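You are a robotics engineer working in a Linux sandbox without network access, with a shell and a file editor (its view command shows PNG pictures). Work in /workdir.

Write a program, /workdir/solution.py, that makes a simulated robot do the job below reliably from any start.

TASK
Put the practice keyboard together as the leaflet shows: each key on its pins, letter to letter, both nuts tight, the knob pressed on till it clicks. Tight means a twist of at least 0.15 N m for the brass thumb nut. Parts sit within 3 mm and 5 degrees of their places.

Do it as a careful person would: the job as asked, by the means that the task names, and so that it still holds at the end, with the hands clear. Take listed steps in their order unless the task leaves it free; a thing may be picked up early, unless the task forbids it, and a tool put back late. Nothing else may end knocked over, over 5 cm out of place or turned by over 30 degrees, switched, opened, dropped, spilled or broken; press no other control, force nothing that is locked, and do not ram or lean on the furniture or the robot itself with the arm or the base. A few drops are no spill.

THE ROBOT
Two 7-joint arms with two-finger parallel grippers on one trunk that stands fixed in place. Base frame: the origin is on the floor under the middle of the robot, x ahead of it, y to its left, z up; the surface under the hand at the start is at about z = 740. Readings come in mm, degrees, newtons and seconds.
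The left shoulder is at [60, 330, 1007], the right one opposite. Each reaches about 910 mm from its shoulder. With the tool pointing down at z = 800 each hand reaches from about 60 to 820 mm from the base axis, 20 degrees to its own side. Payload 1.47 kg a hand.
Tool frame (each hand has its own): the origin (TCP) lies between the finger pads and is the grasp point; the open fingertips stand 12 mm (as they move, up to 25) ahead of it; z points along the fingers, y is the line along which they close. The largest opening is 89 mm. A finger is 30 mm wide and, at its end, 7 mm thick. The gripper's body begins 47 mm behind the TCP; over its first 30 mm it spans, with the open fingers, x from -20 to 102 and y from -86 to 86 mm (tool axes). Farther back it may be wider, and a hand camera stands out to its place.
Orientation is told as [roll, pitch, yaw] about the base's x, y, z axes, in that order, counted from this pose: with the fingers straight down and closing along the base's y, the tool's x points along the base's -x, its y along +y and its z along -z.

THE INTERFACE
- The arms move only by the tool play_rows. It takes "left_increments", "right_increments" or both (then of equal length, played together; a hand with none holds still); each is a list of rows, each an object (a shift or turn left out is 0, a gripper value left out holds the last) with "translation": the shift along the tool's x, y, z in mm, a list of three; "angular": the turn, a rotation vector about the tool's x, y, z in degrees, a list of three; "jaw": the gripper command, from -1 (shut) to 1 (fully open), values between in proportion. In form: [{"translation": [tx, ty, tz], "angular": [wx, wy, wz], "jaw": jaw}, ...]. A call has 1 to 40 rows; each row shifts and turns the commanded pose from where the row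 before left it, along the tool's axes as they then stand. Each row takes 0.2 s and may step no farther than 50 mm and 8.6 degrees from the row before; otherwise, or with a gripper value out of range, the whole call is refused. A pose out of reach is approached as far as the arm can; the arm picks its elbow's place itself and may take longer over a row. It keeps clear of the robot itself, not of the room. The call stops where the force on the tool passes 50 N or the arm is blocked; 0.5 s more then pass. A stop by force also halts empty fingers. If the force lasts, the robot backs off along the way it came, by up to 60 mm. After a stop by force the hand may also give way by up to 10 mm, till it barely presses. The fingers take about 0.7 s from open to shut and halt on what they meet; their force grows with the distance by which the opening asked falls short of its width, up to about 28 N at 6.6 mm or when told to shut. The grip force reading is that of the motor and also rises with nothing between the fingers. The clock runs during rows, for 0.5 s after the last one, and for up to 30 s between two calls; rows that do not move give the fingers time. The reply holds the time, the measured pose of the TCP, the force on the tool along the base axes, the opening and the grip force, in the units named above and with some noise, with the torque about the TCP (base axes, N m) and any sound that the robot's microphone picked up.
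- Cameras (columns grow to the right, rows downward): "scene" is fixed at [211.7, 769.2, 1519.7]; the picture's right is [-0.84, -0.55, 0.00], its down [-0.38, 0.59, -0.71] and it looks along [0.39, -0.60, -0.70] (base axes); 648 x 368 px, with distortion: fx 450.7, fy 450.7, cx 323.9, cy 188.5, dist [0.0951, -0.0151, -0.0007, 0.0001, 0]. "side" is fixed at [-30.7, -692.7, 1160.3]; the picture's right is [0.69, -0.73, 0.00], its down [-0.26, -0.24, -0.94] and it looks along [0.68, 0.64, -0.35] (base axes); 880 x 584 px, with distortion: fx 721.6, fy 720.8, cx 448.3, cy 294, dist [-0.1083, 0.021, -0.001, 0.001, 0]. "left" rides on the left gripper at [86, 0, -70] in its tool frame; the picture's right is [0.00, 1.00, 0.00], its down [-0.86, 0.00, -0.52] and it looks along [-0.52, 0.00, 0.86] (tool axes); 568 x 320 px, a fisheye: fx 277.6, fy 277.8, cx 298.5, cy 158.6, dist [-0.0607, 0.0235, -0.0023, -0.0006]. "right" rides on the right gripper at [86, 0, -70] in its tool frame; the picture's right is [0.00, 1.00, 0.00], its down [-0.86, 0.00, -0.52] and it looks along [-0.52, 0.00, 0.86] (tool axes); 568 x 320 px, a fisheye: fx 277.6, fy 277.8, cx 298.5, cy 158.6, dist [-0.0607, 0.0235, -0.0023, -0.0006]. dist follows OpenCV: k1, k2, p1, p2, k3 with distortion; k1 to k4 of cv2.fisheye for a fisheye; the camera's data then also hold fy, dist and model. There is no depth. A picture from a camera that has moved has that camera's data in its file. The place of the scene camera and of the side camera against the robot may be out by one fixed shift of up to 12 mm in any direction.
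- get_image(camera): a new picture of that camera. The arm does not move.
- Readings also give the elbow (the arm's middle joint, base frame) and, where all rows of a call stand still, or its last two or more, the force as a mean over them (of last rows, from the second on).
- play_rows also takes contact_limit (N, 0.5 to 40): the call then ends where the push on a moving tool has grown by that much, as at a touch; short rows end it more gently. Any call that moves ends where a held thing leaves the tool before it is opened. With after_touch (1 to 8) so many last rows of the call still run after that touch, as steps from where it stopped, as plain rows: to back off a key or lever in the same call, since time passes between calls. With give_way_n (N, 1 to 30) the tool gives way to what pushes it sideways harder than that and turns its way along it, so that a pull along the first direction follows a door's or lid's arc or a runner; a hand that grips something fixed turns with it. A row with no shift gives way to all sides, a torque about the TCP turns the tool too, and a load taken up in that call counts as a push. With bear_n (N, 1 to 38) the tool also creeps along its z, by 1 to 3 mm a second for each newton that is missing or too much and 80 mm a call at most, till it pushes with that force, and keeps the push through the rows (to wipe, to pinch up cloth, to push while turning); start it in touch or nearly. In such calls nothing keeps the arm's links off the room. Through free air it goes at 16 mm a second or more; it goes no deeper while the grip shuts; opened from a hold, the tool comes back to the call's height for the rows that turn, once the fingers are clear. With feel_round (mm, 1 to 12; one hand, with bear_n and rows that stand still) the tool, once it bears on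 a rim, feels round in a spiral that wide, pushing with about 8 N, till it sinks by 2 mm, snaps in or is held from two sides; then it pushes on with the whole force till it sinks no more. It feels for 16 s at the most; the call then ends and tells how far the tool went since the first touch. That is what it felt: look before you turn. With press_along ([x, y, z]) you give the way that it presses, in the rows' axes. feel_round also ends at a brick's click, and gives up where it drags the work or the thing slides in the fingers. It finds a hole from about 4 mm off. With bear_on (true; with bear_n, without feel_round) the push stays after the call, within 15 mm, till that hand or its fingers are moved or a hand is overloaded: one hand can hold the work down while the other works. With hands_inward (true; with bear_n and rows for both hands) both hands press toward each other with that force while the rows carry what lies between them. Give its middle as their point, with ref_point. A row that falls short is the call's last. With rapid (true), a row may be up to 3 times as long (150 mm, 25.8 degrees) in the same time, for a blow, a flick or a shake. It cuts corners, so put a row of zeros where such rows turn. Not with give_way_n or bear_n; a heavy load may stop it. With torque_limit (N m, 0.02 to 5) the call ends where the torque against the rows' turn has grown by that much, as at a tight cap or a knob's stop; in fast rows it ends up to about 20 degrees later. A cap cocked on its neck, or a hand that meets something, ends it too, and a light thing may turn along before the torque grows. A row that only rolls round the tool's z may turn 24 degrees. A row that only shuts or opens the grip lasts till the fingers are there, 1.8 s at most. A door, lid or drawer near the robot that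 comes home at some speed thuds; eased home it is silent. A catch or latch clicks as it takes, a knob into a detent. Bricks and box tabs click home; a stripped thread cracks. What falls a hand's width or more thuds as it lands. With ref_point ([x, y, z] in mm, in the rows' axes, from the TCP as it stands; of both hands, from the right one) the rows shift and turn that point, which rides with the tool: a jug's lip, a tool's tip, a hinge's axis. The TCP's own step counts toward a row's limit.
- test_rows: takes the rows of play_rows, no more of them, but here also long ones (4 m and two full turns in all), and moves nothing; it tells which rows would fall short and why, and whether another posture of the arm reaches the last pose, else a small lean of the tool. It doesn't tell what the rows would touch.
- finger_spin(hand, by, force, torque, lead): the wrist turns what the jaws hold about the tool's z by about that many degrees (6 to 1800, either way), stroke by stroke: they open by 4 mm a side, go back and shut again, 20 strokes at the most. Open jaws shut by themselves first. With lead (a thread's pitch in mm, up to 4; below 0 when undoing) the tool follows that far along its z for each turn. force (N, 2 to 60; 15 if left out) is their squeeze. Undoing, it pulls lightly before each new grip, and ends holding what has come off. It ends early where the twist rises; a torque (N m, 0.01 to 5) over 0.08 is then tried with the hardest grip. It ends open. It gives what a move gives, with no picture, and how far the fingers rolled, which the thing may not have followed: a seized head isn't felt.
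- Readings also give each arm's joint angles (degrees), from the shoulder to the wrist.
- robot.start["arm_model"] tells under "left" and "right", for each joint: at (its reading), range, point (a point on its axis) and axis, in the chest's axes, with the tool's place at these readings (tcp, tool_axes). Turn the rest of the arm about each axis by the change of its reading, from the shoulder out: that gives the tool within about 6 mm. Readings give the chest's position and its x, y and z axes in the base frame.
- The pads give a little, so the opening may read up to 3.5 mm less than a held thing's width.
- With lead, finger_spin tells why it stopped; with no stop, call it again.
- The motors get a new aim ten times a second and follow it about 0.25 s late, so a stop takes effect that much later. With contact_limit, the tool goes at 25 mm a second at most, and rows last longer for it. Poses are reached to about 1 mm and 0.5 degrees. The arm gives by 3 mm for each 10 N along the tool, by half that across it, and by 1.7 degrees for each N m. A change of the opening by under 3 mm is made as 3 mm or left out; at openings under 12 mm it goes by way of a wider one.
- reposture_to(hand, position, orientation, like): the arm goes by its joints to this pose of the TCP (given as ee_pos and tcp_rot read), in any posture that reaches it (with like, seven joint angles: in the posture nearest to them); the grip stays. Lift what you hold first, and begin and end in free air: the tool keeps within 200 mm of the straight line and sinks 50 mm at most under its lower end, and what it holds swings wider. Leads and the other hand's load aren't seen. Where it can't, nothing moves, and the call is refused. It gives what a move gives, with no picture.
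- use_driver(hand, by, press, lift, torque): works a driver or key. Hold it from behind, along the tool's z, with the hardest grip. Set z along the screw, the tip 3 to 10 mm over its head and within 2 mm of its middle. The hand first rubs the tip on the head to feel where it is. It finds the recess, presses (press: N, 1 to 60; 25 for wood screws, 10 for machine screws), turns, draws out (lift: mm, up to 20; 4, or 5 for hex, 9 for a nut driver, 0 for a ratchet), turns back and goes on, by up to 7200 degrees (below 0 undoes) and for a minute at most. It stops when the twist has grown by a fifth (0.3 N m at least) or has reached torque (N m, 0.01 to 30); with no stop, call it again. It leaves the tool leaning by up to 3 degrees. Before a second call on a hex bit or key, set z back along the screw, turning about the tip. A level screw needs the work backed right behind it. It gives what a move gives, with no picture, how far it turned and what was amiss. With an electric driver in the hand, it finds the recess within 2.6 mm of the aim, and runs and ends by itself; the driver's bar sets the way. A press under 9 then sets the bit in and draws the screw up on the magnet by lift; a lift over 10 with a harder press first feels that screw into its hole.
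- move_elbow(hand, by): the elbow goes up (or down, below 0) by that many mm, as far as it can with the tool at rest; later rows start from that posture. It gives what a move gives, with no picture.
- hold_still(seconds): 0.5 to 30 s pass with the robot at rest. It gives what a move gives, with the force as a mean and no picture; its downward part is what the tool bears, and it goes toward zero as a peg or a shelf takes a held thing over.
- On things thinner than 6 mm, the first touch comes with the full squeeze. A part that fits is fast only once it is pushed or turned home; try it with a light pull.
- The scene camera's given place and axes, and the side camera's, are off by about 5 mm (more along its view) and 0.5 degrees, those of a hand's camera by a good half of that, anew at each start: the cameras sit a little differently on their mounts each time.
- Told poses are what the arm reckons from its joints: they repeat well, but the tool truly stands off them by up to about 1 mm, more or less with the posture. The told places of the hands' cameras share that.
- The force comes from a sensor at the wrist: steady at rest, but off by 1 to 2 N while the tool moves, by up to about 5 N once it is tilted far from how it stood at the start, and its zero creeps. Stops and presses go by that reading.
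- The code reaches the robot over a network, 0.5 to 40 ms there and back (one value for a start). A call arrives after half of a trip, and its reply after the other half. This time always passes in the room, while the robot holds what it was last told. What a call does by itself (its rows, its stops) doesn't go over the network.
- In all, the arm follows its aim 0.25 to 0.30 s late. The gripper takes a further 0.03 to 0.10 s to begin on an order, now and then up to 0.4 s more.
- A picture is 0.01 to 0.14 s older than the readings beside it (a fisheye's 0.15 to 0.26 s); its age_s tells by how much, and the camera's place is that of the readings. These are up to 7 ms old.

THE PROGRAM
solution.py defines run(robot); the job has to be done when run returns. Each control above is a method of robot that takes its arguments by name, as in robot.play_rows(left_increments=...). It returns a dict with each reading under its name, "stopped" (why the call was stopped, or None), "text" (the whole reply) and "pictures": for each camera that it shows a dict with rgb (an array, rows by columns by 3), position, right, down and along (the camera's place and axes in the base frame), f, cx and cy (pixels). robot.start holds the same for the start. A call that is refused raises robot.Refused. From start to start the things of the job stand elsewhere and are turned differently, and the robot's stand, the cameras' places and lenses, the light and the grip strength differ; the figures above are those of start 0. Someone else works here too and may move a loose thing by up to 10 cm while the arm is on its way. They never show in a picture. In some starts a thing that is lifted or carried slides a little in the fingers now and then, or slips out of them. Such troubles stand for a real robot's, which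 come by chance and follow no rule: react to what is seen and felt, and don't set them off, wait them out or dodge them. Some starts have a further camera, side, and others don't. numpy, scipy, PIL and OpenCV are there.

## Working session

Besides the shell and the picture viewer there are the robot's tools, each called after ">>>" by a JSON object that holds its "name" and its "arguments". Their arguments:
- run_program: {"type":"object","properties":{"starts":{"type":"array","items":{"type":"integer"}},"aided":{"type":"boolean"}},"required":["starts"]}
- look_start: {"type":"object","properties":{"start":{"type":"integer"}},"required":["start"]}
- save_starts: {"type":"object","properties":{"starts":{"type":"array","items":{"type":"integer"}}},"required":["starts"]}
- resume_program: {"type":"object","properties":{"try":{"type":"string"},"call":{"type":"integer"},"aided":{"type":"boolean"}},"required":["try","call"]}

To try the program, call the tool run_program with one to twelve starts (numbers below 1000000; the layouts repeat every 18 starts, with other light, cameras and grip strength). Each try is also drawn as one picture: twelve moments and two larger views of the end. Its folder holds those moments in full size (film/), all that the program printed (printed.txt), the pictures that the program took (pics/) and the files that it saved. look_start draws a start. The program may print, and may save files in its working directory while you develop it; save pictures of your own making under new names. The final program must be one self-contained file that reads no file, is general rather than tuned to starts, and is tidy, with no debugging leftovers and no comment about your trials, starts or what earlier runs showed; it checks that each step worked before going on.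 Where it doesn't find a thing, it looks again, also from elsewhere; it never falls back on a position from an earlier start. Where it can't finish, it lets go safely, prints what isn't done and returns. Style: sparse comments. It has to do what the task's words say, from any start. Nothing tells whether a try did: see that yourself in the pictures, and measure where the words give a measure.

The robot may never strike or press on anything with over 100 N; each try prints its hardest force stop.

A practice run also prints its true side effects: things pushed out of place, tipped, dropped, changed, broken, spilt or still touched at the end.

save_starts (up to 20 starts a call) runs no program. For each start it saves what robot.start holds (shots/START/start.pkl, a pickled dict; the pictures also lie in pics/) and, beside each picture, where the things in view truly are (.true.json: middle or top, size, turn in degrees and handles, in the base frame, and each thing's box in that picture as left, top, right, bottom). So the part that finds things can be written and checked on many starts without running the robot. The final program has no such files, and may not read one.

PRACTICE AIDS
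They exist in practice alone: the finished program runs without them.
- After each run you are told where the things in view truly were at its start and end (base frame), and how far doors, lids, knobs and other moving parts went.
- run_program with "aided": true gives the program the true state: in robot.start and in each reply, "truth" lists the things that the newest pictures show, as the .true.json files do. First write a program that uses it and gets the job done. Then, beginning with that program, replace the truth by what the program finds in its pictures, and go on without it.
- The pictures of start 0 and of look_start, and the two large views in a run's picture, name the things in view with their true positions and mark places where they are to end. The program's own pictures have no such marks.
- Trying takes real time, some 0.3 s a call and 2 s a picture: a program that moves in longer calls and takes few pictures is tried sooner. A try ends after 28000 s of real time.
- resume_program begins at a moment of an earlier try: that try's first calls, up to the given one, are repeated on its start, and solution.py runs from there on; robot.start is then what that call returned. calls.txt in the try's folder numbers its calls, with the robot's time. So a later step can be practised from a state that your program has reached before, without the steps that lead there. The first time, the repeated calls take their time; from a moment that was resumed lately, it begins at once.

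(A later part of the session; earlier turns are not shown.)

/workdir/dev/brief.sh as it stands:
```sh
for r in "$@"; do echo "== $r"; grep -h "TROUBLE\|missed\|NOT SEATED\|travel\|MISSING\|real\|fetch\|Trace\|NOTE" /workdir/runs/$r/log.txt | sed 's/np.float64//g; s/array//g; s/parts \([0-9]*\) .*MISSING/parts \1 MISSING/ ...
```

>>> {"name": "run_program", "arguments": {"starts": [13,14,15,16,17,9,11,12]}}

```text
start 13: the program ran to its end; ended at 389 s after 228 calls; force stops 0; side effects: none; picture: runs/013_start13/film.png
truly, at the start (base frame, mm): low c piano key middle [700.0, 305.0, 748.0], turned -98.0 degrees; black piano key middle [553.0, 475.0, 753.0], turned -87.0 degrees; note d piano key middle [827.0, -276.0, 748.0], turned 104.0 degrees; black piano key middle [672.0, -135.0, 753.0], turned 85.0 degrees; note e piano key middle [397.0, 414.0, 748.0], turned 64.0 degrees; note f piano key middle [523.0, -167.0, 748.0], turned -104.0 degrees; black piano key middle [516.0, -342.0, 753.0], turned -48.0 degrees; note g piano key middle [464.0, 293.0, 748.0], turned -60.0 degrees; black piano key middle [680.0, 517.0, 753.0], turned 135.0 degrees; note a piano key middle [474.0, -250.0, 748.0], turned -88.0 degrees; black piano key middle [633.0, -224.0, 753.0], turned -89.0 degrees; note b piano key middle [659.0, 371.0, 748.0], turned -82.0 degrees; high c piano key middle [686.0, 232.0, 748.0], turned -90.0 degrees; top panel middle [722.0, 53.0, 746.0], turned -91.0 degrees; brass thumb nut middle [654.0, -281.0, 748.0], turned -52.0 degrees; brass thumb nut middle [754.0, -129.0, 748.0], turned -174.0 degrees
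truly, at the end (base frame, mm): low c piano key middle [575.0, 98.0, 770.0], turned -90.0 degrees; black piano key middle [600.0, 60.0, 775.0], turned -90.0 degrees; note d piano key middle [827.0, -276.0, 748.0], turned 104.0 degrees; black piano key middle [600.0, -7.0, 775.0], turned -90.0 degrees; note e piano key middle [397.0, 414.0, 748.0], turned 64.0 degrees; note f piano key middle [523.0, -167.0, 748.0], turned -104.0 degrees; black piano key middle [599.0, -34.0, 775.0], turned -90.0 degrees; note g piano key middle [464.0, 293.0, 748.0], turned -60.0 degrees; black piano key middle [600.0, 88.0, 775.0], turned -90.0 degrees; note a piano key middle [474.0, -250.0, 748.0], turned -88.0 degrees; black piano key middle [600.0, 19.0, 775.0], turned -90.0 degrees; note b piano key middle [659.0, 371.0, 748.0], turned -82.0 degrees; high c piano key middle [686.0, 232.0, 748.0], turned -90.0 degrees; top panel middle [722.0, 53.0, 746.0], turned -91.0 degrees; brass thumb nut middle [654.0, -281.0, 748.0], turned -52.0 degrees; brass thumb nut middle [754.0, -129.0, 748.0], turned -174.0 degrees
Not done: the D is not where it was

start 14: the program ran to its end; ended at 852 s after 579 calls; force stops 0; side effects: none; picture: runs/013_start14/film.png
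truly, at the start (base frame, mm): low c piano key middle [607.0, 386.0, 748.0], turned -21.0 degrees; black piano key middle [451.0, 434.0, 753.0], turned 150.0 degrees; note d piano key middle [474.0, -203.0, 748.0], turned -72.0 degrees; black piano key middle [378.0, 15.0, 753.0], turned 165.0 degrees; note e piano key middle [377.0, 164.0, 748.0], turned 8.0 degrees; note f piano key middle [795.0, -114.0, 748.0], turned -58.0 degrees; black piano key middle [602.0, -64.0, 753.0], turned -75.0 degrees; note g piano key middle [709.0, 376.0, 748.0], turned -11.0 degrees; black piano key middle [436.0, 541.0, 753.0], turned 123.0 degrees; note a piano key middle [473.0, -134.0, 748.0], turned 88.0 degrees; black piano key middle [516.0, -308.0, 753.0], turned -97.0 degrees; note b piano key middle [847.0, 471.0, 748.0], turned -102.0 degrees; high c piano key middle [641.0, 512.0, 748.0], turned -92.0 degrees; top panel middle [733.0, 105.0, 746.0], turned 95.0 degrees; brass thumb nut middle [711.0, -230.0, 748.0], turned -125.0 degrees; brass thumb nut middle [658.0, -224.0, 748.0], turned -2.0 degrees
truly, at the end (base frame, mm): low c piano key middle [575.0, 198.0, 770.0], turned -90.0 degrees; black piano key middle [599.0, 160.0, 775.0], turned -90.0 degrees; note d piano key middle [575.0, 175.0, 770.0], turned -90.0 degrees; black piano key middle [600.0, 66.0, 775.0], turned -90.0 degrees; note e piano key middle [575.0, 152.0, 770.0], turned -90.0 degrees; note f piano key middle [575.0, 128.0, 770.0], turned -90.0 degrees; black piano key middle [600.0, 92.0, 775.0], turned -90.0 degrees; note g piano key middle [574.0, 104.0, 770.0], turned -90.0 degrees; black piano key middle [600.0, 119.0, 775.0], turned -90.0 degrees; note a piano key middle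 [575.0, 81.0, 770.0], turned -90.0 degrees; black piano key middle [600.0, 188.0, 775.0], turned -90.0 degrees; note b piano key middle [575.0, 57.0, 770.0], turned -90.0 degrees; high c piano key middle [575.0, 34.0, 770.0], turned -90.0 degrees; top panel middle [719.0, 101.0, 746.0], turned 101.0 degrees; brass thumb nut middle [711.0, -230.0, 748.0], turned -125.0 degrees; brass thumb nut middle [658.0, -224.0, 748.0], turned -2.0 degrees
Not done: no top panel was found

start 15: the program ran to its end; ended at 789 s after 518 calls; force stops 0; side effects: none; picture: runs/013_start15/film.png
truly, at the start (base frame, mm): low c piano key middle [708.0, 357.0, 748.0], turned -95.0 degrees; black piano key middle [417.0, 70.0, 753.0], turned 115.0 degrees; note d piano key middle [553.0, -106.0, 748.0], turned 89.0 degrees; black piano key middle [644.0, -239.0, 753.0], turned 96.0 degrees; note e piano key middle [471.0, 427.0, 748.0], turned -72.0 degrees; note f piano key middle [753.0, -315.0, 748.0], turned -5.0 degrees; black piano key middle [654.0, -385.0, 753.0], turned 106.0 degrees; note g piano key middle [420.0, 288.0, 748.0], turned -82.0 degrees; black piano key middle [537.0, 572.0, 753.0], turned -113.0 degrees; note a piano key middle [498.0, -214.0, 748.0], turned 67.0 degrees; black piano key middle [717.0, -153.0, 753.0], turned -76.0 degrees; note b piano key middle [678.0, 446.0, 748.0], turned -85.0 degrees; high c piano key middle [674.0, 297.0, 748.0], turned 88.0 degrees; top panel middle [731.0, 96.0, 746.0], turned -81.0 degrees; brass thumb nut middle [606.0, -187.0, 748.0], turned 5.0 degrees; brass thumb nut middle [364.0, -229.0, 748.0], turned -109.0 degrees
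truly, at the end (base frame, mm): low c piano key middle [575.0, 148.0, 770.0], turned -90.0 degrees; black piano key middle [599.0, 110.0, 775.0], turned -90.0 degrees; note d piano key middle [575.0, 124.0, 770.0], turned -90.0 degrees; black piano key middle [599.0, 16.0, 775.0], turned -90.0 degrees; note e piano key middle [574.0, 101.0, 770.0], turned -90.0 degrees; note f piano key middle [575.0, 77.0, 770.0], turned -90.0 degrees; black piano key middle [599.0, 43.0, 775.0], turned -90.0 degrees; note g piano key middle [574.0, 54.0, 770.0], turned -90.0 degrees; black piano key middle [600.0, 138.0, 775.0], turned -90.0 degrees; note a piano key middle [574.0, 30.0, 770.0], turned -90.0 degrees; black piano key middle [599.0, 69.0, 775.0], turned -90.0 degrees; note b piano key middle [575.0, 7.0, 770.0], turned -90.0 degrees; high c piano key middle [574.0, -17.0, 770.0], turned -90.0 degrees; top panel middle [639.0, 90.0, 785.0], turned -90.0 degrees; brass thumb nut middle [638.0, -46.0, 805.0], turned 13.0 degrees; brass thumb nut middle [578.0, -120.0, 748.0], turned -108.0 degrees
Not done: the right arm fell short

start 16: the program ran to its end; ended at 1001 s after 468 calls; force stops 0; side effects: none; picture: runs/013_start16/film.png
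truly, at the start (base frame, mm): low c piano key middle [702.0, 357.0, 748.0], turned -80.0 degrees; black piano key middle [374.0, 195.0, 753.0], turned -159.0 degrees; note d piano key middle [699.0, -160.0, 748.0], turned 173.0 degrees; black piano key middle [427.0, 53.0, 753.0], turned 0.0 degrees; note e piano key middle [647.0, 478.0, 748.0], turned -6.0 degrees; note f piano key middle [554.0, -361.0, 748.0], turned 109.0 degrees; black piano key middle [701.0, -302.0, 753.0], turned 114.0 degrees; note g piano key middle [467.0, 371.0, 748.0], turned -93.0 degrees; black piano key middle [589.0, 583.0, 753.0], turned 95.0 degrees; note a piano key middle [356.0, 36.0, 748.0], turned -3.0 degrees; black piano key middle [446.0, -163.0, 753.0], turned 118.0 degrees; note b piano key middle [775.0, 511.0, 748.0], turned -163.0 degrees; high c piano key middle [695.0, 284.0, 748.0], turned -85.0 degrees; top panel middle [744.0, 83.0, 746.0], turned -85.0 degrees; brass thumb nut middle [627.0, -182.0, 748.0], turned -155.0 degrees; brass thumb nut middle [418.0, -260.0, 748.0], turned 151.0 degrees
truly, at the end (base frame, mm): low c piano key middle [574.0, 148.0, 770.0], turned -90.0 degrees; black piano key middle [599.0, 111.0, 775.0], turned -90.0 degrees; note d piano key middle [574.0, 125.0, 770.0], turned -90.0 degrees; black piano key middle [599.0, 69.0, 775.0], turned -90.0 degrees; note e piano key middle [574.0, 101.0, 770.0], turned -90.0 degrees; note f piano key middle [575.0, 78.0, 770.0], turned -90.0 degrees; black piano key middle [600.0, 43.0, 775.0], turned -90.0 degrees; note g piano key middle [575.0, 55.0, 770.0], turned -90.0 degrees; black piano key middle [600.0, 139.0, 775.0], turned -90.0 degrees; note a piano key middle [574.0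, 31.0, 770.0], turned -90.0 degrees; black piano key middle [600.0, 16.0, 775.0], turned -90.0 degrees; note b piano key middle [574.0, 7.0, 770.0], turned -90.0 degrees; high c piano key middle [575.0, -16.0, 770.0], turned -90.0 degrees; top panel middle [639.0, 91.0, 785.0], turned -90.0 degrees; brass thumb nut middle [639.0, -46.0, 799.0], turned -146.0 degrees; brass thumb nut middle [639.0, 226.0, 799.0], turned -163.0 degrees

start 17: the program ran to its end; ended at 374 s after 205 calls; force stops 0; side effects: none; picture: runs/013_start17/film.png
truly, at the start (base frame, mm): low c piano key middle [782.0, 306.0, 748.0], turned 78.0 degrees; black piano key middle [408.0, 25.0, 753.0], turned 26.0 degrees; note d piano key middle [385.0, -305.0, 748.0], turned 109.0 degrees; black piano key middle [608.0, -143.0, 753.0], turned 106.0 degrees; note e piano key middle [605.0, 449.0, 748.0], turned -90.0 degrees; note f piano key middle [815.0, -270.0, 748.0], turned -72.0 degrees; black piano key middle [577.0, -290.0, 753.0], turned -70.0 degrees; note g piano key middle [505.0, 351.0, 748.0], turned 97.0 degrees; black piano key middle [392.0, 192.0, 753.0], turned -12.0 degrees; note a piano key middle [397.0, -129.0, 748.0], turned -51.0 degrees; black piano key middle [733.0, -141.0, 753.0], turned 90.0 degrees; note b piano key middle [753.0, 468.0, 748.0], turned -162.0 degrees; high c piano key middle [616.0, 284.0, 748.0], turned -85.0 degrees; top panel middle [744.0, 58.0, 746.0], turned -87.0 degrees; brass thumb nut middle [597.0, -196.0, 748.0], turned -30.0 degrees; brass thumb nut middle [613.0, -395.0, 748.0], turned -108.0 degrees
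truly, at the end (base frame, mm): low c piano key middle [782.0, 306.0, 748.0], turned 78.0 degrees; black piano key middle [599.0, 19.0, 775.0], turned -90.0 degrees; note d piano key middle [385.0, -305.0, 748.0], turned 109.0 degrees; black piano key middle [599.0, -8.0, 775.0], turned -90.0 degrees; note e piano key middle [605.0, 449.0, 748.0], turned -90.0 degrees; note f piano key middle [815.0, -270.0, 748.0], turned -72.0 degrees; black piano key middle [599.0, -34.0, 775.0], turned -90.0 degrees; note g piano key middle [505.0, 351.0, 748.0], turned 97.0 degrees; black piano key middle [599.0, 89.0, 775.0], turned -90.0 degrees; note a piano key middle [397.0, -129.0, 748.0], turned -51.0 degrees; black piano key middle [599.0, 60.0, 775.0], turned -90.0 degrees; note b piano key middle [753.0, 468.0, 748.0], turned -162.0 degrees; high c piano key middle [616.0, 284.0, 748.0], turned -85.0 degrees; top panel middle [744.0, 58.0, 746.0], turned -87.0 degrees; brass thumb nut middle [597.0, -196.0, 748.0], turned -30.0 degrees; brass thumb nut middle [613.0, -395.0, 748.0], turned -108.0 degrees
Not done: the low C is not where it was

start 9: the program ran to its end; ended at 993 s after 473 calls; force stops 0; side effects: none; picture: runs/013_start9/film.png
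truly, at the start (base frame, mm): low c piano key middle [592.0, 419.0, 748.0], turned -22.0 degrees; black piano key middle [432.0, 106.0, 753.0], turned -163.0 degrees; note d piano key middle [518.0, -222.0, 748.0], turned -85.0 degrees; black piano key middle [579.0, -153.0, 753.0], turned -109.0 degrees; note e piano key middle [493.0, 489.0, 748.0], turned -176.0 degrees; note f piano key middle [771.0, -228.0, 748.0], turned 89.0 degrees; black piano key middle [719.0, -359.0, 753.0], turned 61.0 degrees; note g piano key middle [367.0, 208.0, 748.0], turned -99.0 degrees; black piano key middle [684.0, 598.0, 753.0], turned -62.0 degrees; note a piano key middle [426.0, -158.0, 748.0], turned -77.0 degrees; black piano key middle [661.0, -254.0, 753.0], turned 2.0 degrees; note b piano key middle [749.0, 451.0, 748.0], turned -172.0 degrees; high c piano key middle [639.0, 308.0, 748.0], turned -97.0 degrees; top panel middle [715.0, 119.0, 746.0], turned -92.0 degrees; brass thumb nut middle [796.0, -297.0, 748.0], turned 98.0 degrees; brass thumb nut middle [735.0, -283.0, 748.0], turned 12.0 degrees
truly, at the end (base frame, mm): low c piano key middle [574.0, 147.0, 770.0], turned -90.0 degrees; black piano key middle [599.0, 110.0, 775.0], turned -90.0 degrees; note d piano key middle [574.0, 124.0, 770.0], turned -90.0 degrees; black piano key middle [599.0, 15.0, 775.0], turned -89.0 degrees; note e piano key middle [574.0, 101.0, 770.0], turned -90.0 degrees; note f piano key middle [574.0, 78.0, 770.0], turned -90.0 degrees; black piano key middle [599.0, 69.0, 775.0], turned -90.0 degrees; note g piano key middle [574.0, 54.0, 770.0], turned -90.0 degrees; black piano key middle [599.0, 139.0, 775.0], turned -90.0 degrees; note a piano key middle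 [574.0, 31.0, 770.0], turned -90.0 degrees; black piano key middle [599.0, 42.0, 775.0], turned -90.0 degrees; note b piano key middle [574.0, 7.0, 770.0], turned -90.0 degrees; high c piano key middle [574.0, -17.0, 770.0], turned -90.0 degrees; top panel middle [638.0, 90.0, 785.0], turned -90.0 degrees; brass thumb nut middle [638.0, 225.0, 799.0], turned 110.0 degrees; brass thumb nut middle [638.0, -47.0, 799.0], turned 16.0 degrees

start 11: the program ran to its end; ended at 593 s after 353 calls; force stops 0; side effects: none; picture: runs/013_start11/film.png
truly, at the start (base frame, mm): low c piano key middle [688.0, 352.0, 748.0], turned -88.0 degrees; black piano key middle [351.0, 220.0, 753.0], turned 71.0 degrees; note d piano key middle [402.0, -108.0, 748.0], turned -86.0 degrees; black piano key middle [365.0, -61.0, 753.0], turned 81.0 degrees; note e piano key middle [510.0, 551.0, 748.0], turned 108.0 degrees; note f piano key middle [732.0, -248.0, 748.0], turned -74.0 degrees; black piano key middle [464.0, -240.0, 753.0], turned -157.0 degrees; note g piano key middle [477.0, 385.0, 748.0], turned 93.0 degrees; black piano key middle [627.0, 467.0, 753.0], turned 109.0 degrees; note a piano key middle [576.0, -126.0, 748.0], turned -66.0 degrees; black piano key middle [727.0, -181.0, 753.0], turned 95.0 degrees; note b piano key middle [807.0, 502.0, 748.0], turned 156.0 degrees; high c piano key middle [678.0, 289.0, 748.0], turned -99.0 degrees; top panel middle [733.0, 76.0, 746.0], turned -95.0 degrees; brass thumb nut middle [412.0, 2.0, 748.0], turned 154.0 degrees; brass thumb nut middle [572.0, -294.0, 748.0], turned 34.0 degrees
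truly, at the end (base frame, mm): low c piano key middle [575.0, 148.0, 770.0], turned -90.0 degrees; black piano key middle [600.0, 139.0, 775.0], turned -90.0 degrees; note d piano key middle [575.0, 125.0, 770.0], turned -90.0 degrees; black piano key middle [600.0, 69.0, 775.0], turned -90.0 degrees; note e piano key middle [575.0, 101.0, 770.0], turned -91.0 degrees; note f piano key middle [575.0, 78.0, 770.0], turned -90.0 degrees; black piano key middle [599.0, 16.0, 775.0], turned -89.0 degrees; note g piano key middle [575.0, 54.0, 770.0], turned -90.0 degrees; black piano key middle [599.0, 110.0, 775.0], turned -90.0 degrees; note a piano key middle [575.0, 30.0, 770.0], turned -90.0 degrees; black piano key middle [600.0, 43.0, 775.0], turned -90.0 degrees; note b piano key middle [807.0, 502.0, 748.0], turned 156.0 degrees; high c piano key middle [678.0, 289.0, 748.0], turned -99.0 degrees; top panel middle [733.0, 76.0, 746.0], turned -95.0 degrees; brass thumb nut middle [412.0, 2.0, 748.0], turned 154.0 degrees; brass thumb nut middle [572.0, -294.0, 748.0], turned 34.0 degrees
Not done: the B is not where it was

start 12: the program ran to its end; ended at 1252 s after 673 calls; force stops 0; side effects: none; picture: runs/013_start12/film.png
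truly, at the start (base frame, mm): low c piano key middle [540.0, 626.0, 748.0], turned -53.0 degrees; black piano key middle [409.0, 338.0, 753.0], turned -7.0 degrees; note d piano key middle [705.0, -148.0, 748.0], turned -57.0 degrees; black piano key middle [416.0, 12.0, 753.0], turned 117.0 degrees; note e piano key middle [574.0, 505.0, 748.0], turned -86.0 degrees; note f piano key middle [692.0, -15.0, 748.0], turned -97.0 degrees; black piano key middle [538.0, -152.0, 753.0], turned -151.0 degrees; note g piano key middle [575.0, 449.0, 748.0], turned -90.0 degrees; black piano key middle [642.0, 593.0, 753.0], turned 14.0 degrees; note a piano key middle [577.0, -65.0, 748.0], turned -93.0 degrees; black piano key middle [538.0, -253.0, 753.0], turned 68.0 degrees; note b piano key middle [850.0, 448.0, 748.0], turned -75.0 degrees; high c piano key middle [658.0, 387.0, 748.0], turned 93.0 degrees; top panel middle [767.0, 177.0, 746.0], turned -87.0 degrees; brass thumb nut middle [823.0, -214.0, 748.0], turned -84.0 degrees; brass thumb nut middle [415.0, -69.0, 748.0], turned 58.0 degrees
truly, at the end (base frame, mm): low c piano key middle [623.0, 248.0, 770.0], turned -90.0 degrees; black piano key middle [648.0, 142.0, 775.0], turned -90.0 degrees; note d piano key middle [623.0, 224.0, 770.0], turned -90.0 degrees; black piano key middle [647.0, 115.0, 775.0], turned -90.0 degrees; note e piano key middle [623.0, 201.0, 770.0], turned -90.0 degrees; note f piano key middle [624.0, 177.0, 770.0], turned -90.0 degrees; black piano key middle [648.0, 210.0, 775.0], turned -90.0 degrees; note g piano key middle [624.0, 153.0, 770.0], turned -90.0 degrees; black piano key middle [648.0, 169.0, 775.0], turned -91.0 degrees; note a piano key middle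 [623.0, 130.0, 770.0], turned -90.0 degrees; black piano key middle [649.0, 238.0, 775.0], turned -90.0 degrees; note b piano key middle [622.0, 107.0, 770.0], turned -90.0 degrees; high c piano key middle [623.0, 83.0, 770.0], turned -91.0 degrees; top panel middle [687.0, 190.0, 785.0], turned -90.0 degrees; brass thumb nut middle [688.0, 325.0, 799.0], turned -42.0 degrees; brass thumb nut middle [687.0, 53.0, 799.0], turned 86.0 degrees
```

```bash
cd /workdir/dev; sh brief.sh 013_start13 013_start17 013_start11 013_start14 013_start15
```

```text
== 013_start13
[152 251] fetch low C left 20 [-4.7  -4.   27.67] (-89.99999999999999, ([ 0., -0.])) [578. 432. 740.] -60
[183 297] fetch D right 50 [ 0.   65.27 28.65] (89.99999999999999, ([-4.,  0.])) [362. -72. 740.] -120
[187 306] TROUBLE the D is not where it was [ 759.9 -288.8  826.6]
[197 321] fetch D right 34 [ 0.   65.27 28.65] (89.99999999999999, ([-4.,  0.])) [ 698. -216.  740.] -150
[200 332] TROUBLE the D is not where it was [ 760.8 -292.2  827.9]
[210 347] fetch D right 34 [ 0.   65.27 28.65] (89.99999999999999, ([-4.,  0.])) [ 698. -216.  740.] -150
[213 357] TROUBLE the D is not where it was [ 760.7 -292.5  828.7]
[223 373] fetch D right 34 [ 0.   65.27 28.65] (89.99999999999999, ([-4.,  0.])) [ 698. -216.  740.] -150
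[226 383] TROUBLE the D is not where it was [ 760.3 -292.3  828.9]
[228 389] real 750.6013085842133 cpu 43.233263273
downs: 0.9 0.7 0.6 0.0 -0.1 -0.1 
== 013_start17
[129 208] fetch black key right 24 [ 0.   25.   27.63] (-89.99999999999999, ([ 0., -0.])) [ 698. -192.  740.] 60
[160 256] fetch low C left 43 [-4.7  44.   27.67] (89.99999999999999, ([ 0., -0.])) [386. 144. 740.] 30
[164 266] TROUBLE the low C is not where it was [738.1 309.9 827.1]
[165 268] travel left 245 4 [802.28 293.08 937.48]
[168 277] travel left 238 4 [662.28 293.08 937.48]
[174 288] fetch low C left 35 [-4.7  44.   27.67] (89.99999999999999, ([ 0., -0.])) [434. 216. 740.] -30
[174 288] travel left 114 4 [738.53 310.53 828.04]
[177 300] TROUBLE the low C is not where it was [739.1 310.3 828.4]
[178 302] travel left 245 4 [801.92 292.98 937.48]
[181 311] travel left 238 4 [661.92 292.98 937.48]
[187 322] fetch low C left 35 [-4.7  44.   27.67] (89.99999999999999, ([ 0., -0.])) [434. 216. 740.] -30
[187 322] travel left 115 4 [738.85 310.54 827.99]
[190 334] TROUBLE the low C is not where it was [738.4 310.5 828.3]
[191 335] travel left 244 4 [802.24 293.   937.48]
[194 344] travel left 238 4 [662.24 293.   937.48]
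[200 356] fetch low C left 35 [-4.7  44.   27.67] (89.99999999999999, ([ 0., -0.])) [434. 216. 740.] -30
[200 356] travel left 115 4 [738.69 310.23 828.01]
[203 368] TROUBLE the low C is not where it was [738.8 310.8 827.8]
[205 374] real 660.3874542713165 cpu 42.758106257
downs: 1.2 0.3 0.1 0.6 1.2 
== 013_start11
[57 86] TROUBLE the black key slipped [ 459.3 -228.7  790.6]
[172 262] fetch low C left 28 [-4.7  -4.   27.67] (-89.99999999999999, ([ 0., -0.])) [650. 456. 740.] -60
[303 457] fetch B left 62 [ 5.04 65.27 28.64] (89.99999999999999, ([-4.,  0.])) [650. 432. 740.] -30
[307 470] TROUBLE the B is not where it was [774.5 440.6 829.4]
[308 471] travel left 190 4 [831.38 476.75 937.48]
[318 490] fetch B left 63 [ 5.04 65.27 28.64] (89.99999999999999, ([-4.,  0.])) [650. 432. 740.] -30
[322 508] TROUBLE the B is not where it was [775.5 442.4 827.7]
[323 510] travel left 178 4 [832.21 477.56 937.48]
[333 530] fetch B left 62 [ 5.04 66.53 29.5 ] (89.99999999999999, ([-8.,  0.])) [650. 432. 740.] -30
[336 545] TROUBLE the B is not where it was [772.5 436.8 828.9]
[337 546] travel left 178 4 [831.94 477.56 937.48]
[347 567] fetch B left 63 [ 5.04 65.27 28.64] (89.99999999999999, ([-4.,  0.])) [650. 432. 740.] -30
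[351 584] TROUBLE the B is not where it was [776.1 440.6 827.7]
[353 593] real 1123.8894548416138 cpu 60.952503667
downs: 0.0 0.3 0.6 0.2 0.5 2.0 0.2 1.4 -0.0 0.9 0.4 
== 013_start14
[129 197] fetch black key right 29 [ 0.   25.   27.63] (-89.99999999999999, ([ 0., -0.])) [554. -72. 740.] -90
[180 275] fetch D right 18 [ 0.   -4.   27.67] (-89.99999999999999, ([ 0., -0.])) [530. -72. 740.] -90
[231 351] fetch F right 41 [  0.   -64.    27.63] (89.99999999999999, ([ 0., -0.])) [410. 120. 740.] 0
[318 479] fetch B left 57 [ -0.   -67.77  30.2 ] (89.99999999999999, ([12., -0.])) [698. 384. 740.] 180
[376 584] TROUBLE the top panel is not where it was [729.8 144.3 823. ]
[386 599] parts 3 MISSING top panel
[392 610] travel left 136 4 [776.4  446.75 937.48]
[417 640] parts 10 MISSING top panel
[448 678] parts 10 MISSING top panel
[448 678] TROUBLE no top panel was found [290.6 397.7 937.6]
[456 693] travel left 136 4 [776.4  446.75 937.48]
[481 724] parts 10 MISSING top panel
[512 763] parts 10 MISSING top panel
[512 763] TROUBLE no top panel was found [290.9 398.5 936.8]
[520 776] travel left 136 4 [776.4  446.75 937.48]
[545 805] parts 10 MISSING top panel
[576 843] parts 10 MISSING top panel
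[576 843] TROUBLE no top panel was found [290.8 397.6 937.6]
[579 852] real 1635.0615010261536 cpu 65.468387059
downs: 0.6 0.3 0.3 0.7 0.7 1.9 0.4 1.9 8.2 8.3 0.3 -0.1 0.9 0.1 1.4 
== 013_start15
[113 182] travel right 421 4 [ 665.71 -381.12  838.96]
[120 195] travel right 115 3 [562.04  42.3  832.59]
[132 212] fetch black key right 13 [ 0.   25.   27.63] (-89.99999999999999, ([ 0., -0.])) [ 698. -144.  740.] -120
[161 264] fetch low C left 42 [-4.7  -4.   27.67] (-89.99999999999999, ([ 0., -0.])) [386.  72. 740.] -150
[229 353] TROUBLE the low C did not go down [528.5 147.1 808. ]
[281 431] fetch E left 13 [ 4.7  -4.   27.67] (-89.99999999999999, ([ 0., -0.])) [482. 408. 740.] -60
[317 482] fetch F right 32 [-5.04 -4.   27.65] (89.99999999999999, ([ 0., -0.])) [434. -72. 740.] 0
[393 600] fetch B left 31 [ 5.04 -4.   27.65] (-89.99999999999999, ([ 0., -0.])) [410. -24. 740.] -150
[426 658] travel left 300 3 [718.86 294.99 833.01]
[433 671] travel left 308 3 [529.74 -16.65 831.06]
[483 737] TROUBLE the nut slipped [639.1 -46.2 836.2]
[485 741] TROUBLE the right arm was stopped: stopped in row 2 (right hand): the held thing left the tool; the commanded pose is now the measured one [646.3 -50.9 869.2]
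[509 769] TROUBLE the right arm fell short [638.1 -45.6 841.8]
[512 776] TROUBLE the right arm fell short [ 579.3 -121.2  777. ]
[518 788] real 1684.8891048431396 cpu 52.384538701
downs: 0.2 0.6 0.4 0.2 0.1 2.9 2.7 2.6 2.6 3.3 2.7 2.5 2.7 1.9 -0.1 7.2 0.6 -0.1 1.4 0.8 -0.3 1.5 0.1 9.1 
485 740.8 play_rows {'right_increments': 9}     0.0 22.7   hardest press of base, trunk or arm so far: 34 N | stopped in row 2 (right hand): the held thing left the tool; the commanded pose is now the measured one
```

```bash
cd /workdir/dev; sh brief.sh 013_start16 013_start9 013_start12
```

```text
== 013_start16
[149 248] fetch low C left 21 [-4.7  -4.   27.67] (-89.99999999999999, ([ 0., -0.])) [434. 288. 740.] -60
[309 479] fetch B left 72 [ 6.62 -4.   29.23] (89.99999999999999, ([0., 5.])) [698. 408. 740.] 180
[403 749] fetch nut right 41 [ 0.   0.  27.6] (29.999999999999996, ([ 0., -0.])) [ 530. -120.  740.] 30
[468 1001] real 2731.918387413025 cpu 39.909146544
downs: 0.5 0.2 0.4 0.6 0.3 2.2 2.1 2.0 -0.4 -0.0 8.0 0.4 7.8 1.1 0.8 0.7 2.0 0.7 5.6 5.7 0.9 
462 994.0 play_rows {'left_increments': 16, 'contact_limit': 32}     0.0 22.3   heard: snap
== 013_start9
[108 173] travel right 153 3 [ 728.38 -363.69  838.97]
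[115 189] travel right 143 3 [562.09  69.31 833.66]
[128 209] fetch black key left 39 [ 0.   25.   27.63] (-89.99999999999999, ([ 0., -0.])) [674. 552. 740.] -30
[228 359] fetch F right 35 [-5.04 -2.73 28.64] (89.99999999999999, ([-4.,  0.])) [ 602. -120.  740.] -90
[320 491] fetch high C left 16 [ 0.   -4.   27.63] (-89.99999999999999, ([ 0., -0.])) [626. 336. 740.] -60
[395 730] fetch nut right 52 [-2.52  0.   29.44] (180.0, ([-0., -8.])) [ 578. -120.  740.] 30
[473 993] real 2801.5396802425385 cpu 42.066901338
downs: -0.2 0.4 -0.3 4.2 0.5 5.6 1.5 -0.7 -0.2 -0.1 -0.1 0.9 0.1 1.8 -0.0 5.9 6.2 7.2 10.3 0.7 
467 985.2 play_rows {'left_increments': 16, 'contact_limit': 32}     0.0 22.2   heard: snap | stopped in row 16 (left hand): the force on the tool changed by as much as was asked; the commanded pose now lies on the row's
== 013_start12
[134 210] fetch black key right 49 [ 0.   25.   27.63] (89.99999999999999, ([ 0., -0.])) [ 578. -120.  740.] 90
[167 268] fetch low C left 39 [-4.7  -4.   27.67] (-89.99999999999999, ([ 0., -0.])) [458. 576. 740.] -30
[242 352] TROUBLE the low C did not go down [578.8 248.  807.9]
[276 400] fetch D right 42 [ 0.   -4.   27.67] (89.99999999999999, ([ 0., -0.])) [458. 120. 740.] 0
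[403 600] fetch B left 39 [  0.   -66.52  29.47] (-89.99999999999999, ([8., 0.])) [698. 504. 740.] -60
[459 690] TROUBLE the left arm was stopped: stopped in row 4 (left hand): the held thing left the tool; the commanded pose is now the measured one [764.9 216.5 853.9]
[579 814] TROUBLE the nut did not go down [690.2  50.5 835.5]
[616 1018] fetch nut right 42 [-4.82 -1.29 30.76] (-165.0, ([  4.14, -15.45])) [650. -24. 740.] 30
[673 1252] real 3520.5750603675842 cpu 55.035994325
downs: 4.4 0.1 0.4 0.4 0.3 2.4 2.6 2.4 2.8 2.6 2.5 2.6 3.9 2.6 1.6 -0.7 1.0 -0.1 7.1 0.4 2.3 0.7 0.2 1.8 0.5 6.3 8.3 7.4 6.8 6.8 8.6 10.3 9.6 10.9 11.9 11.6 11.7 11.8 11.9 5.8 5.3 0.6 
459 689.8 play_rows {'left_increments': 10}     0.0 16.8   stopped in row 4 (left hand): the held thing left the tool; the commanded pose is now the measured one
667 1245.0 play_rows {'left_increments': 10, 'contact_limit': 20}     0.0 22.5   heard: snap | stopped in row 10 (left hand): the force on the tool changed by as much as was asked; the commanded pose now lies on the row'
```

```bash
cd /workdir/runs; sed 's/np.float64//g; s/array//g' 013_start13/log.txt | sed -n '/^\[183 /,/^\[200 /p' | cut -c1-260; echo; sed 's/np.float64//g; s/array//g' 013_start17/log.txt | sed -n '/^\[160 /,/^\[165 /p' | cut -c1-260; echo;  sed 's/np.float64//g; s/array//g' 013_start11/log.txt | sed -n '/^\[303 /,/^\[308 /p' | cut -c1-260; echo; sed 's/np.float64//g; s/array//g' 013_start14/log.txt | sed -n '/^\[37[0-9] /,/^\[386 /p' | cut -c1-260; cat /tmp/m.py; cat ../dev/dv.py
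```

```text
[183 297] view 34 left
[183 297] base [-0.07  0.    0.02 -0.    0.    0.02] 126 70 0 0.98 [0.07 0.05 0.02]
[183 297] seated low C [ 0.35 -0.   -0.3   0.1   0.03  0.22] 0.8 144 0.98 dot 21
[183 297] checkpoint 183
[183 297] plan D [ 827.17 -275.71  748.03] left 1026 38.5
[183 297] fetch D right 50 [ 0.   65.27 28.65] (89.99999999999999, ([-4.,  0.])) [362. -72. 740.] -120
[187 306] view 35 right
[187 306] take D ((0.39), ([ 0.21, -0.55,  0.19,  0.  ,  0.  , -0.03]))
[187 306] TROUBLE the D is not where it was [ 759.9 -288.8  826.6]
[187 306] checkpoint 187
[191 314] view 36 right
[194 318] view 37 right
[197 321] view 38 right
[197 321] parts 3 high C[686. 232.]0.99 G[464. 294.]0.99 F[ 524. -167.]0.99 D[ 827. -276.]0.99 E[397. 415.]0.99 knob[821. 319.]0.99 B[659. 372.]0.98 A[ 474. -250.]0.98 nut[ 654. -281.]0.93 nut[ 755. -129.]0.91 top panel[722.  53.]0.80 
[197 321] checkpoint 197
[197 321] plan D [ 826.92 -275.91  748.04] right 1023 38.5
[197 321] fetch D right 34 [ 0.   65.27 28.65] (89.99999999999999, ([-4.,  0.])) [ 698. -216.  740.] -150
[200 332] view 39 right

[160 256] view 31 right
[160 256] base [-0.02  0.31 -0.07  0.    0.   -0.01] 125 70 0 0.97 [0.05 0.03 0.02]
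[160 256] seated black [0.23 0.25]
[160 256] checkpoint 160
[160 256] plan low C [781.94 306.39 748.45] right 1148 38.5
[160 256] fetch low C left 43 [-4.7  44.   27.67] (89.99999999999999, ([ 0., -0.])) [386. 144. 740.] 30
[164 266] view 32 left
[164 266] take low C ((0.39), ([ 0.24, -0.73, -0.04, -0.  , -0.  ,  0.01]))
[164 266] TROUBLE the low C is not where it was [738.1 309.9 827.1]
[164 266] checkpoint 164
[165 268] travel left 245 4 [802.28 293.08 937.48]

[303 457] view 53 left
[303 457] base [-0.13 -0.07  0.34 -0.    0.    0.  ] 222 70 0 0.89 [0.04 0.04 0.02]
[303 457] seated A [ 0.39  0.07 -0.46  0.01  0.01 -0.22] 0.8 115 0.78 dot 18
[303 457] checkpoint 303
[303 457] plan B [805.9  502.45 748.08] left 1030 38.5
[303 457] fetch B left 62 [ 5.04 65.27 28.64] (89.99999999999999, ([-4.,  0.])) [650. 432. 740.] -30
[307 470] view 54 left
[307 470] take B ((0.4), ([-0.43, -1.75,  0.02,  0.  , -0.  , -0.03]))
[307 470] TROUBLE the B is not where it was [774.5 440.6 829.4]
[307 470] checkpoint 307
[308 471] travel left 190 4 [831.38 476.75 937.48]

[373 579] view 58 left
[373 579] base [ 0.02 -0.06  0.38  0.   -0.   -0.  ] 282 70 0 0.95 [0.05 0.04 0.02]
[373 579] seated high C [-0.37  0.73 -0.66  0.37 -0.04 -0.16] 1.5 131 0.89 dot 24
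[373 579] checkpoint 373
[373 579] plan top panel [733.15 104.9  745.28] left 24 58
[376 584] view 59 left
[376 584] take top panel ((0.29), ([  9.2 , -13.78,   0.02,   0.  ,   0.  ,   6.31]))
[376 584] TROUBLE the top panel is not where it was [729.8 144.3 823. ]
[376 584] checkpoint 376
[380 592] view 60 left
[383 595] view 61 left
[386 599] view 62 left
import sys; sys.path.insert(0,'/workdir/dev')
from dv import *
# usage: m.py RUN:i,j,k RUN:... [-c cols] [-s scale] [-z] (z = zoom on the fingers)
a=sys.argv[1:]; cols=3; s=1.0; z=False; ims=[]
while a:
    x=a.pop(0)
    if x=='-c': cols=int(a.pop(0))
    elif x=='-s': s=float(a.pop(0))
    elif x=='-z': z=True
    else:
        r,i=x.split(':'); V=views(r)
        for k in i.split(','):
            im=up(V[int(k)])
            if z: im=255*(np.clip(im[0:260,190:350],0,255)/255)**0.7
            im=np.ascontiguousarray(cv2.resize(im,None,fx=s,fy=s,interpolation=cv2.INTER_CUBIC))
            cv2.putText(im,f'{r[-2:]}:{k}',(4,im.shape[0]-6),0,.6,(255,255,0),2); ims.append(im)
save(tile(ims,cols))
import pickle, glob, json, numpy as np, cv2, sys, os
from PIL import Image
os.system('cd /workdir/dev; cat p[0-9]*.py > sol.py')
import sol
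from sol import *
np.set_printoptions(precision=2,suppress=True,linewidth=180)
def views(run,name='views'):
    out=[]
    with open(f'/workdir/runs/{run}/{name}.pkl','rb') as f:
        while True:
            try: d=pickle.load(f)
            except EOFError: break
            v=View.__new__(View); v.__dict__.update(d); v.masks={}; v.rgb=cv2.imdecode(d['rgb'],1).astype(np.float32); out.append(v)
    return out
def save(a,p='/tmp/a.png'): Image.fromarray(np.clip(a,0,255).astype(np.uint8)).save(p)
def tile(ims,cols):
    h=max(i.shape[0] for i in ims);w=max(i.shape[1] for i in ims)
    ims=[np.pad(i,((0,h-i.shape[0]),(0,w-i.shape[1]),(0,0))) for i in ims]
    ims+=[ims[0]*0]*(-len(ims)%cols)
    return np.vstack([np.hstack(ims[i:i+cols]) for i in range(0,len(ims),cols)])
def up(v,s=1.0):
    a=v.rgb if hasattr(v,'rgb') else v
    return cv2.resize(np.ascontiguousarray(a[::-1,::-1]),None,fx=s,fy=s,interpolation=cv2.INTER_CUBIC)
def truth(start):
    T={}
    for f in glob.glob(f'/workdir/shots/{start%18}/pics/*.true.json'):
        for t in json.load(open(f))['things']: T[(t['name'],tuple(t['centre']))]=t
    return list(T.values())
```

```bash
cd /workdir/dev; python3 /tmp/m.py 013_start13:35 013_start17:32 013_start11:54 013_start14:59,60,61,62 -c 3
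```

```text
(no output)
```

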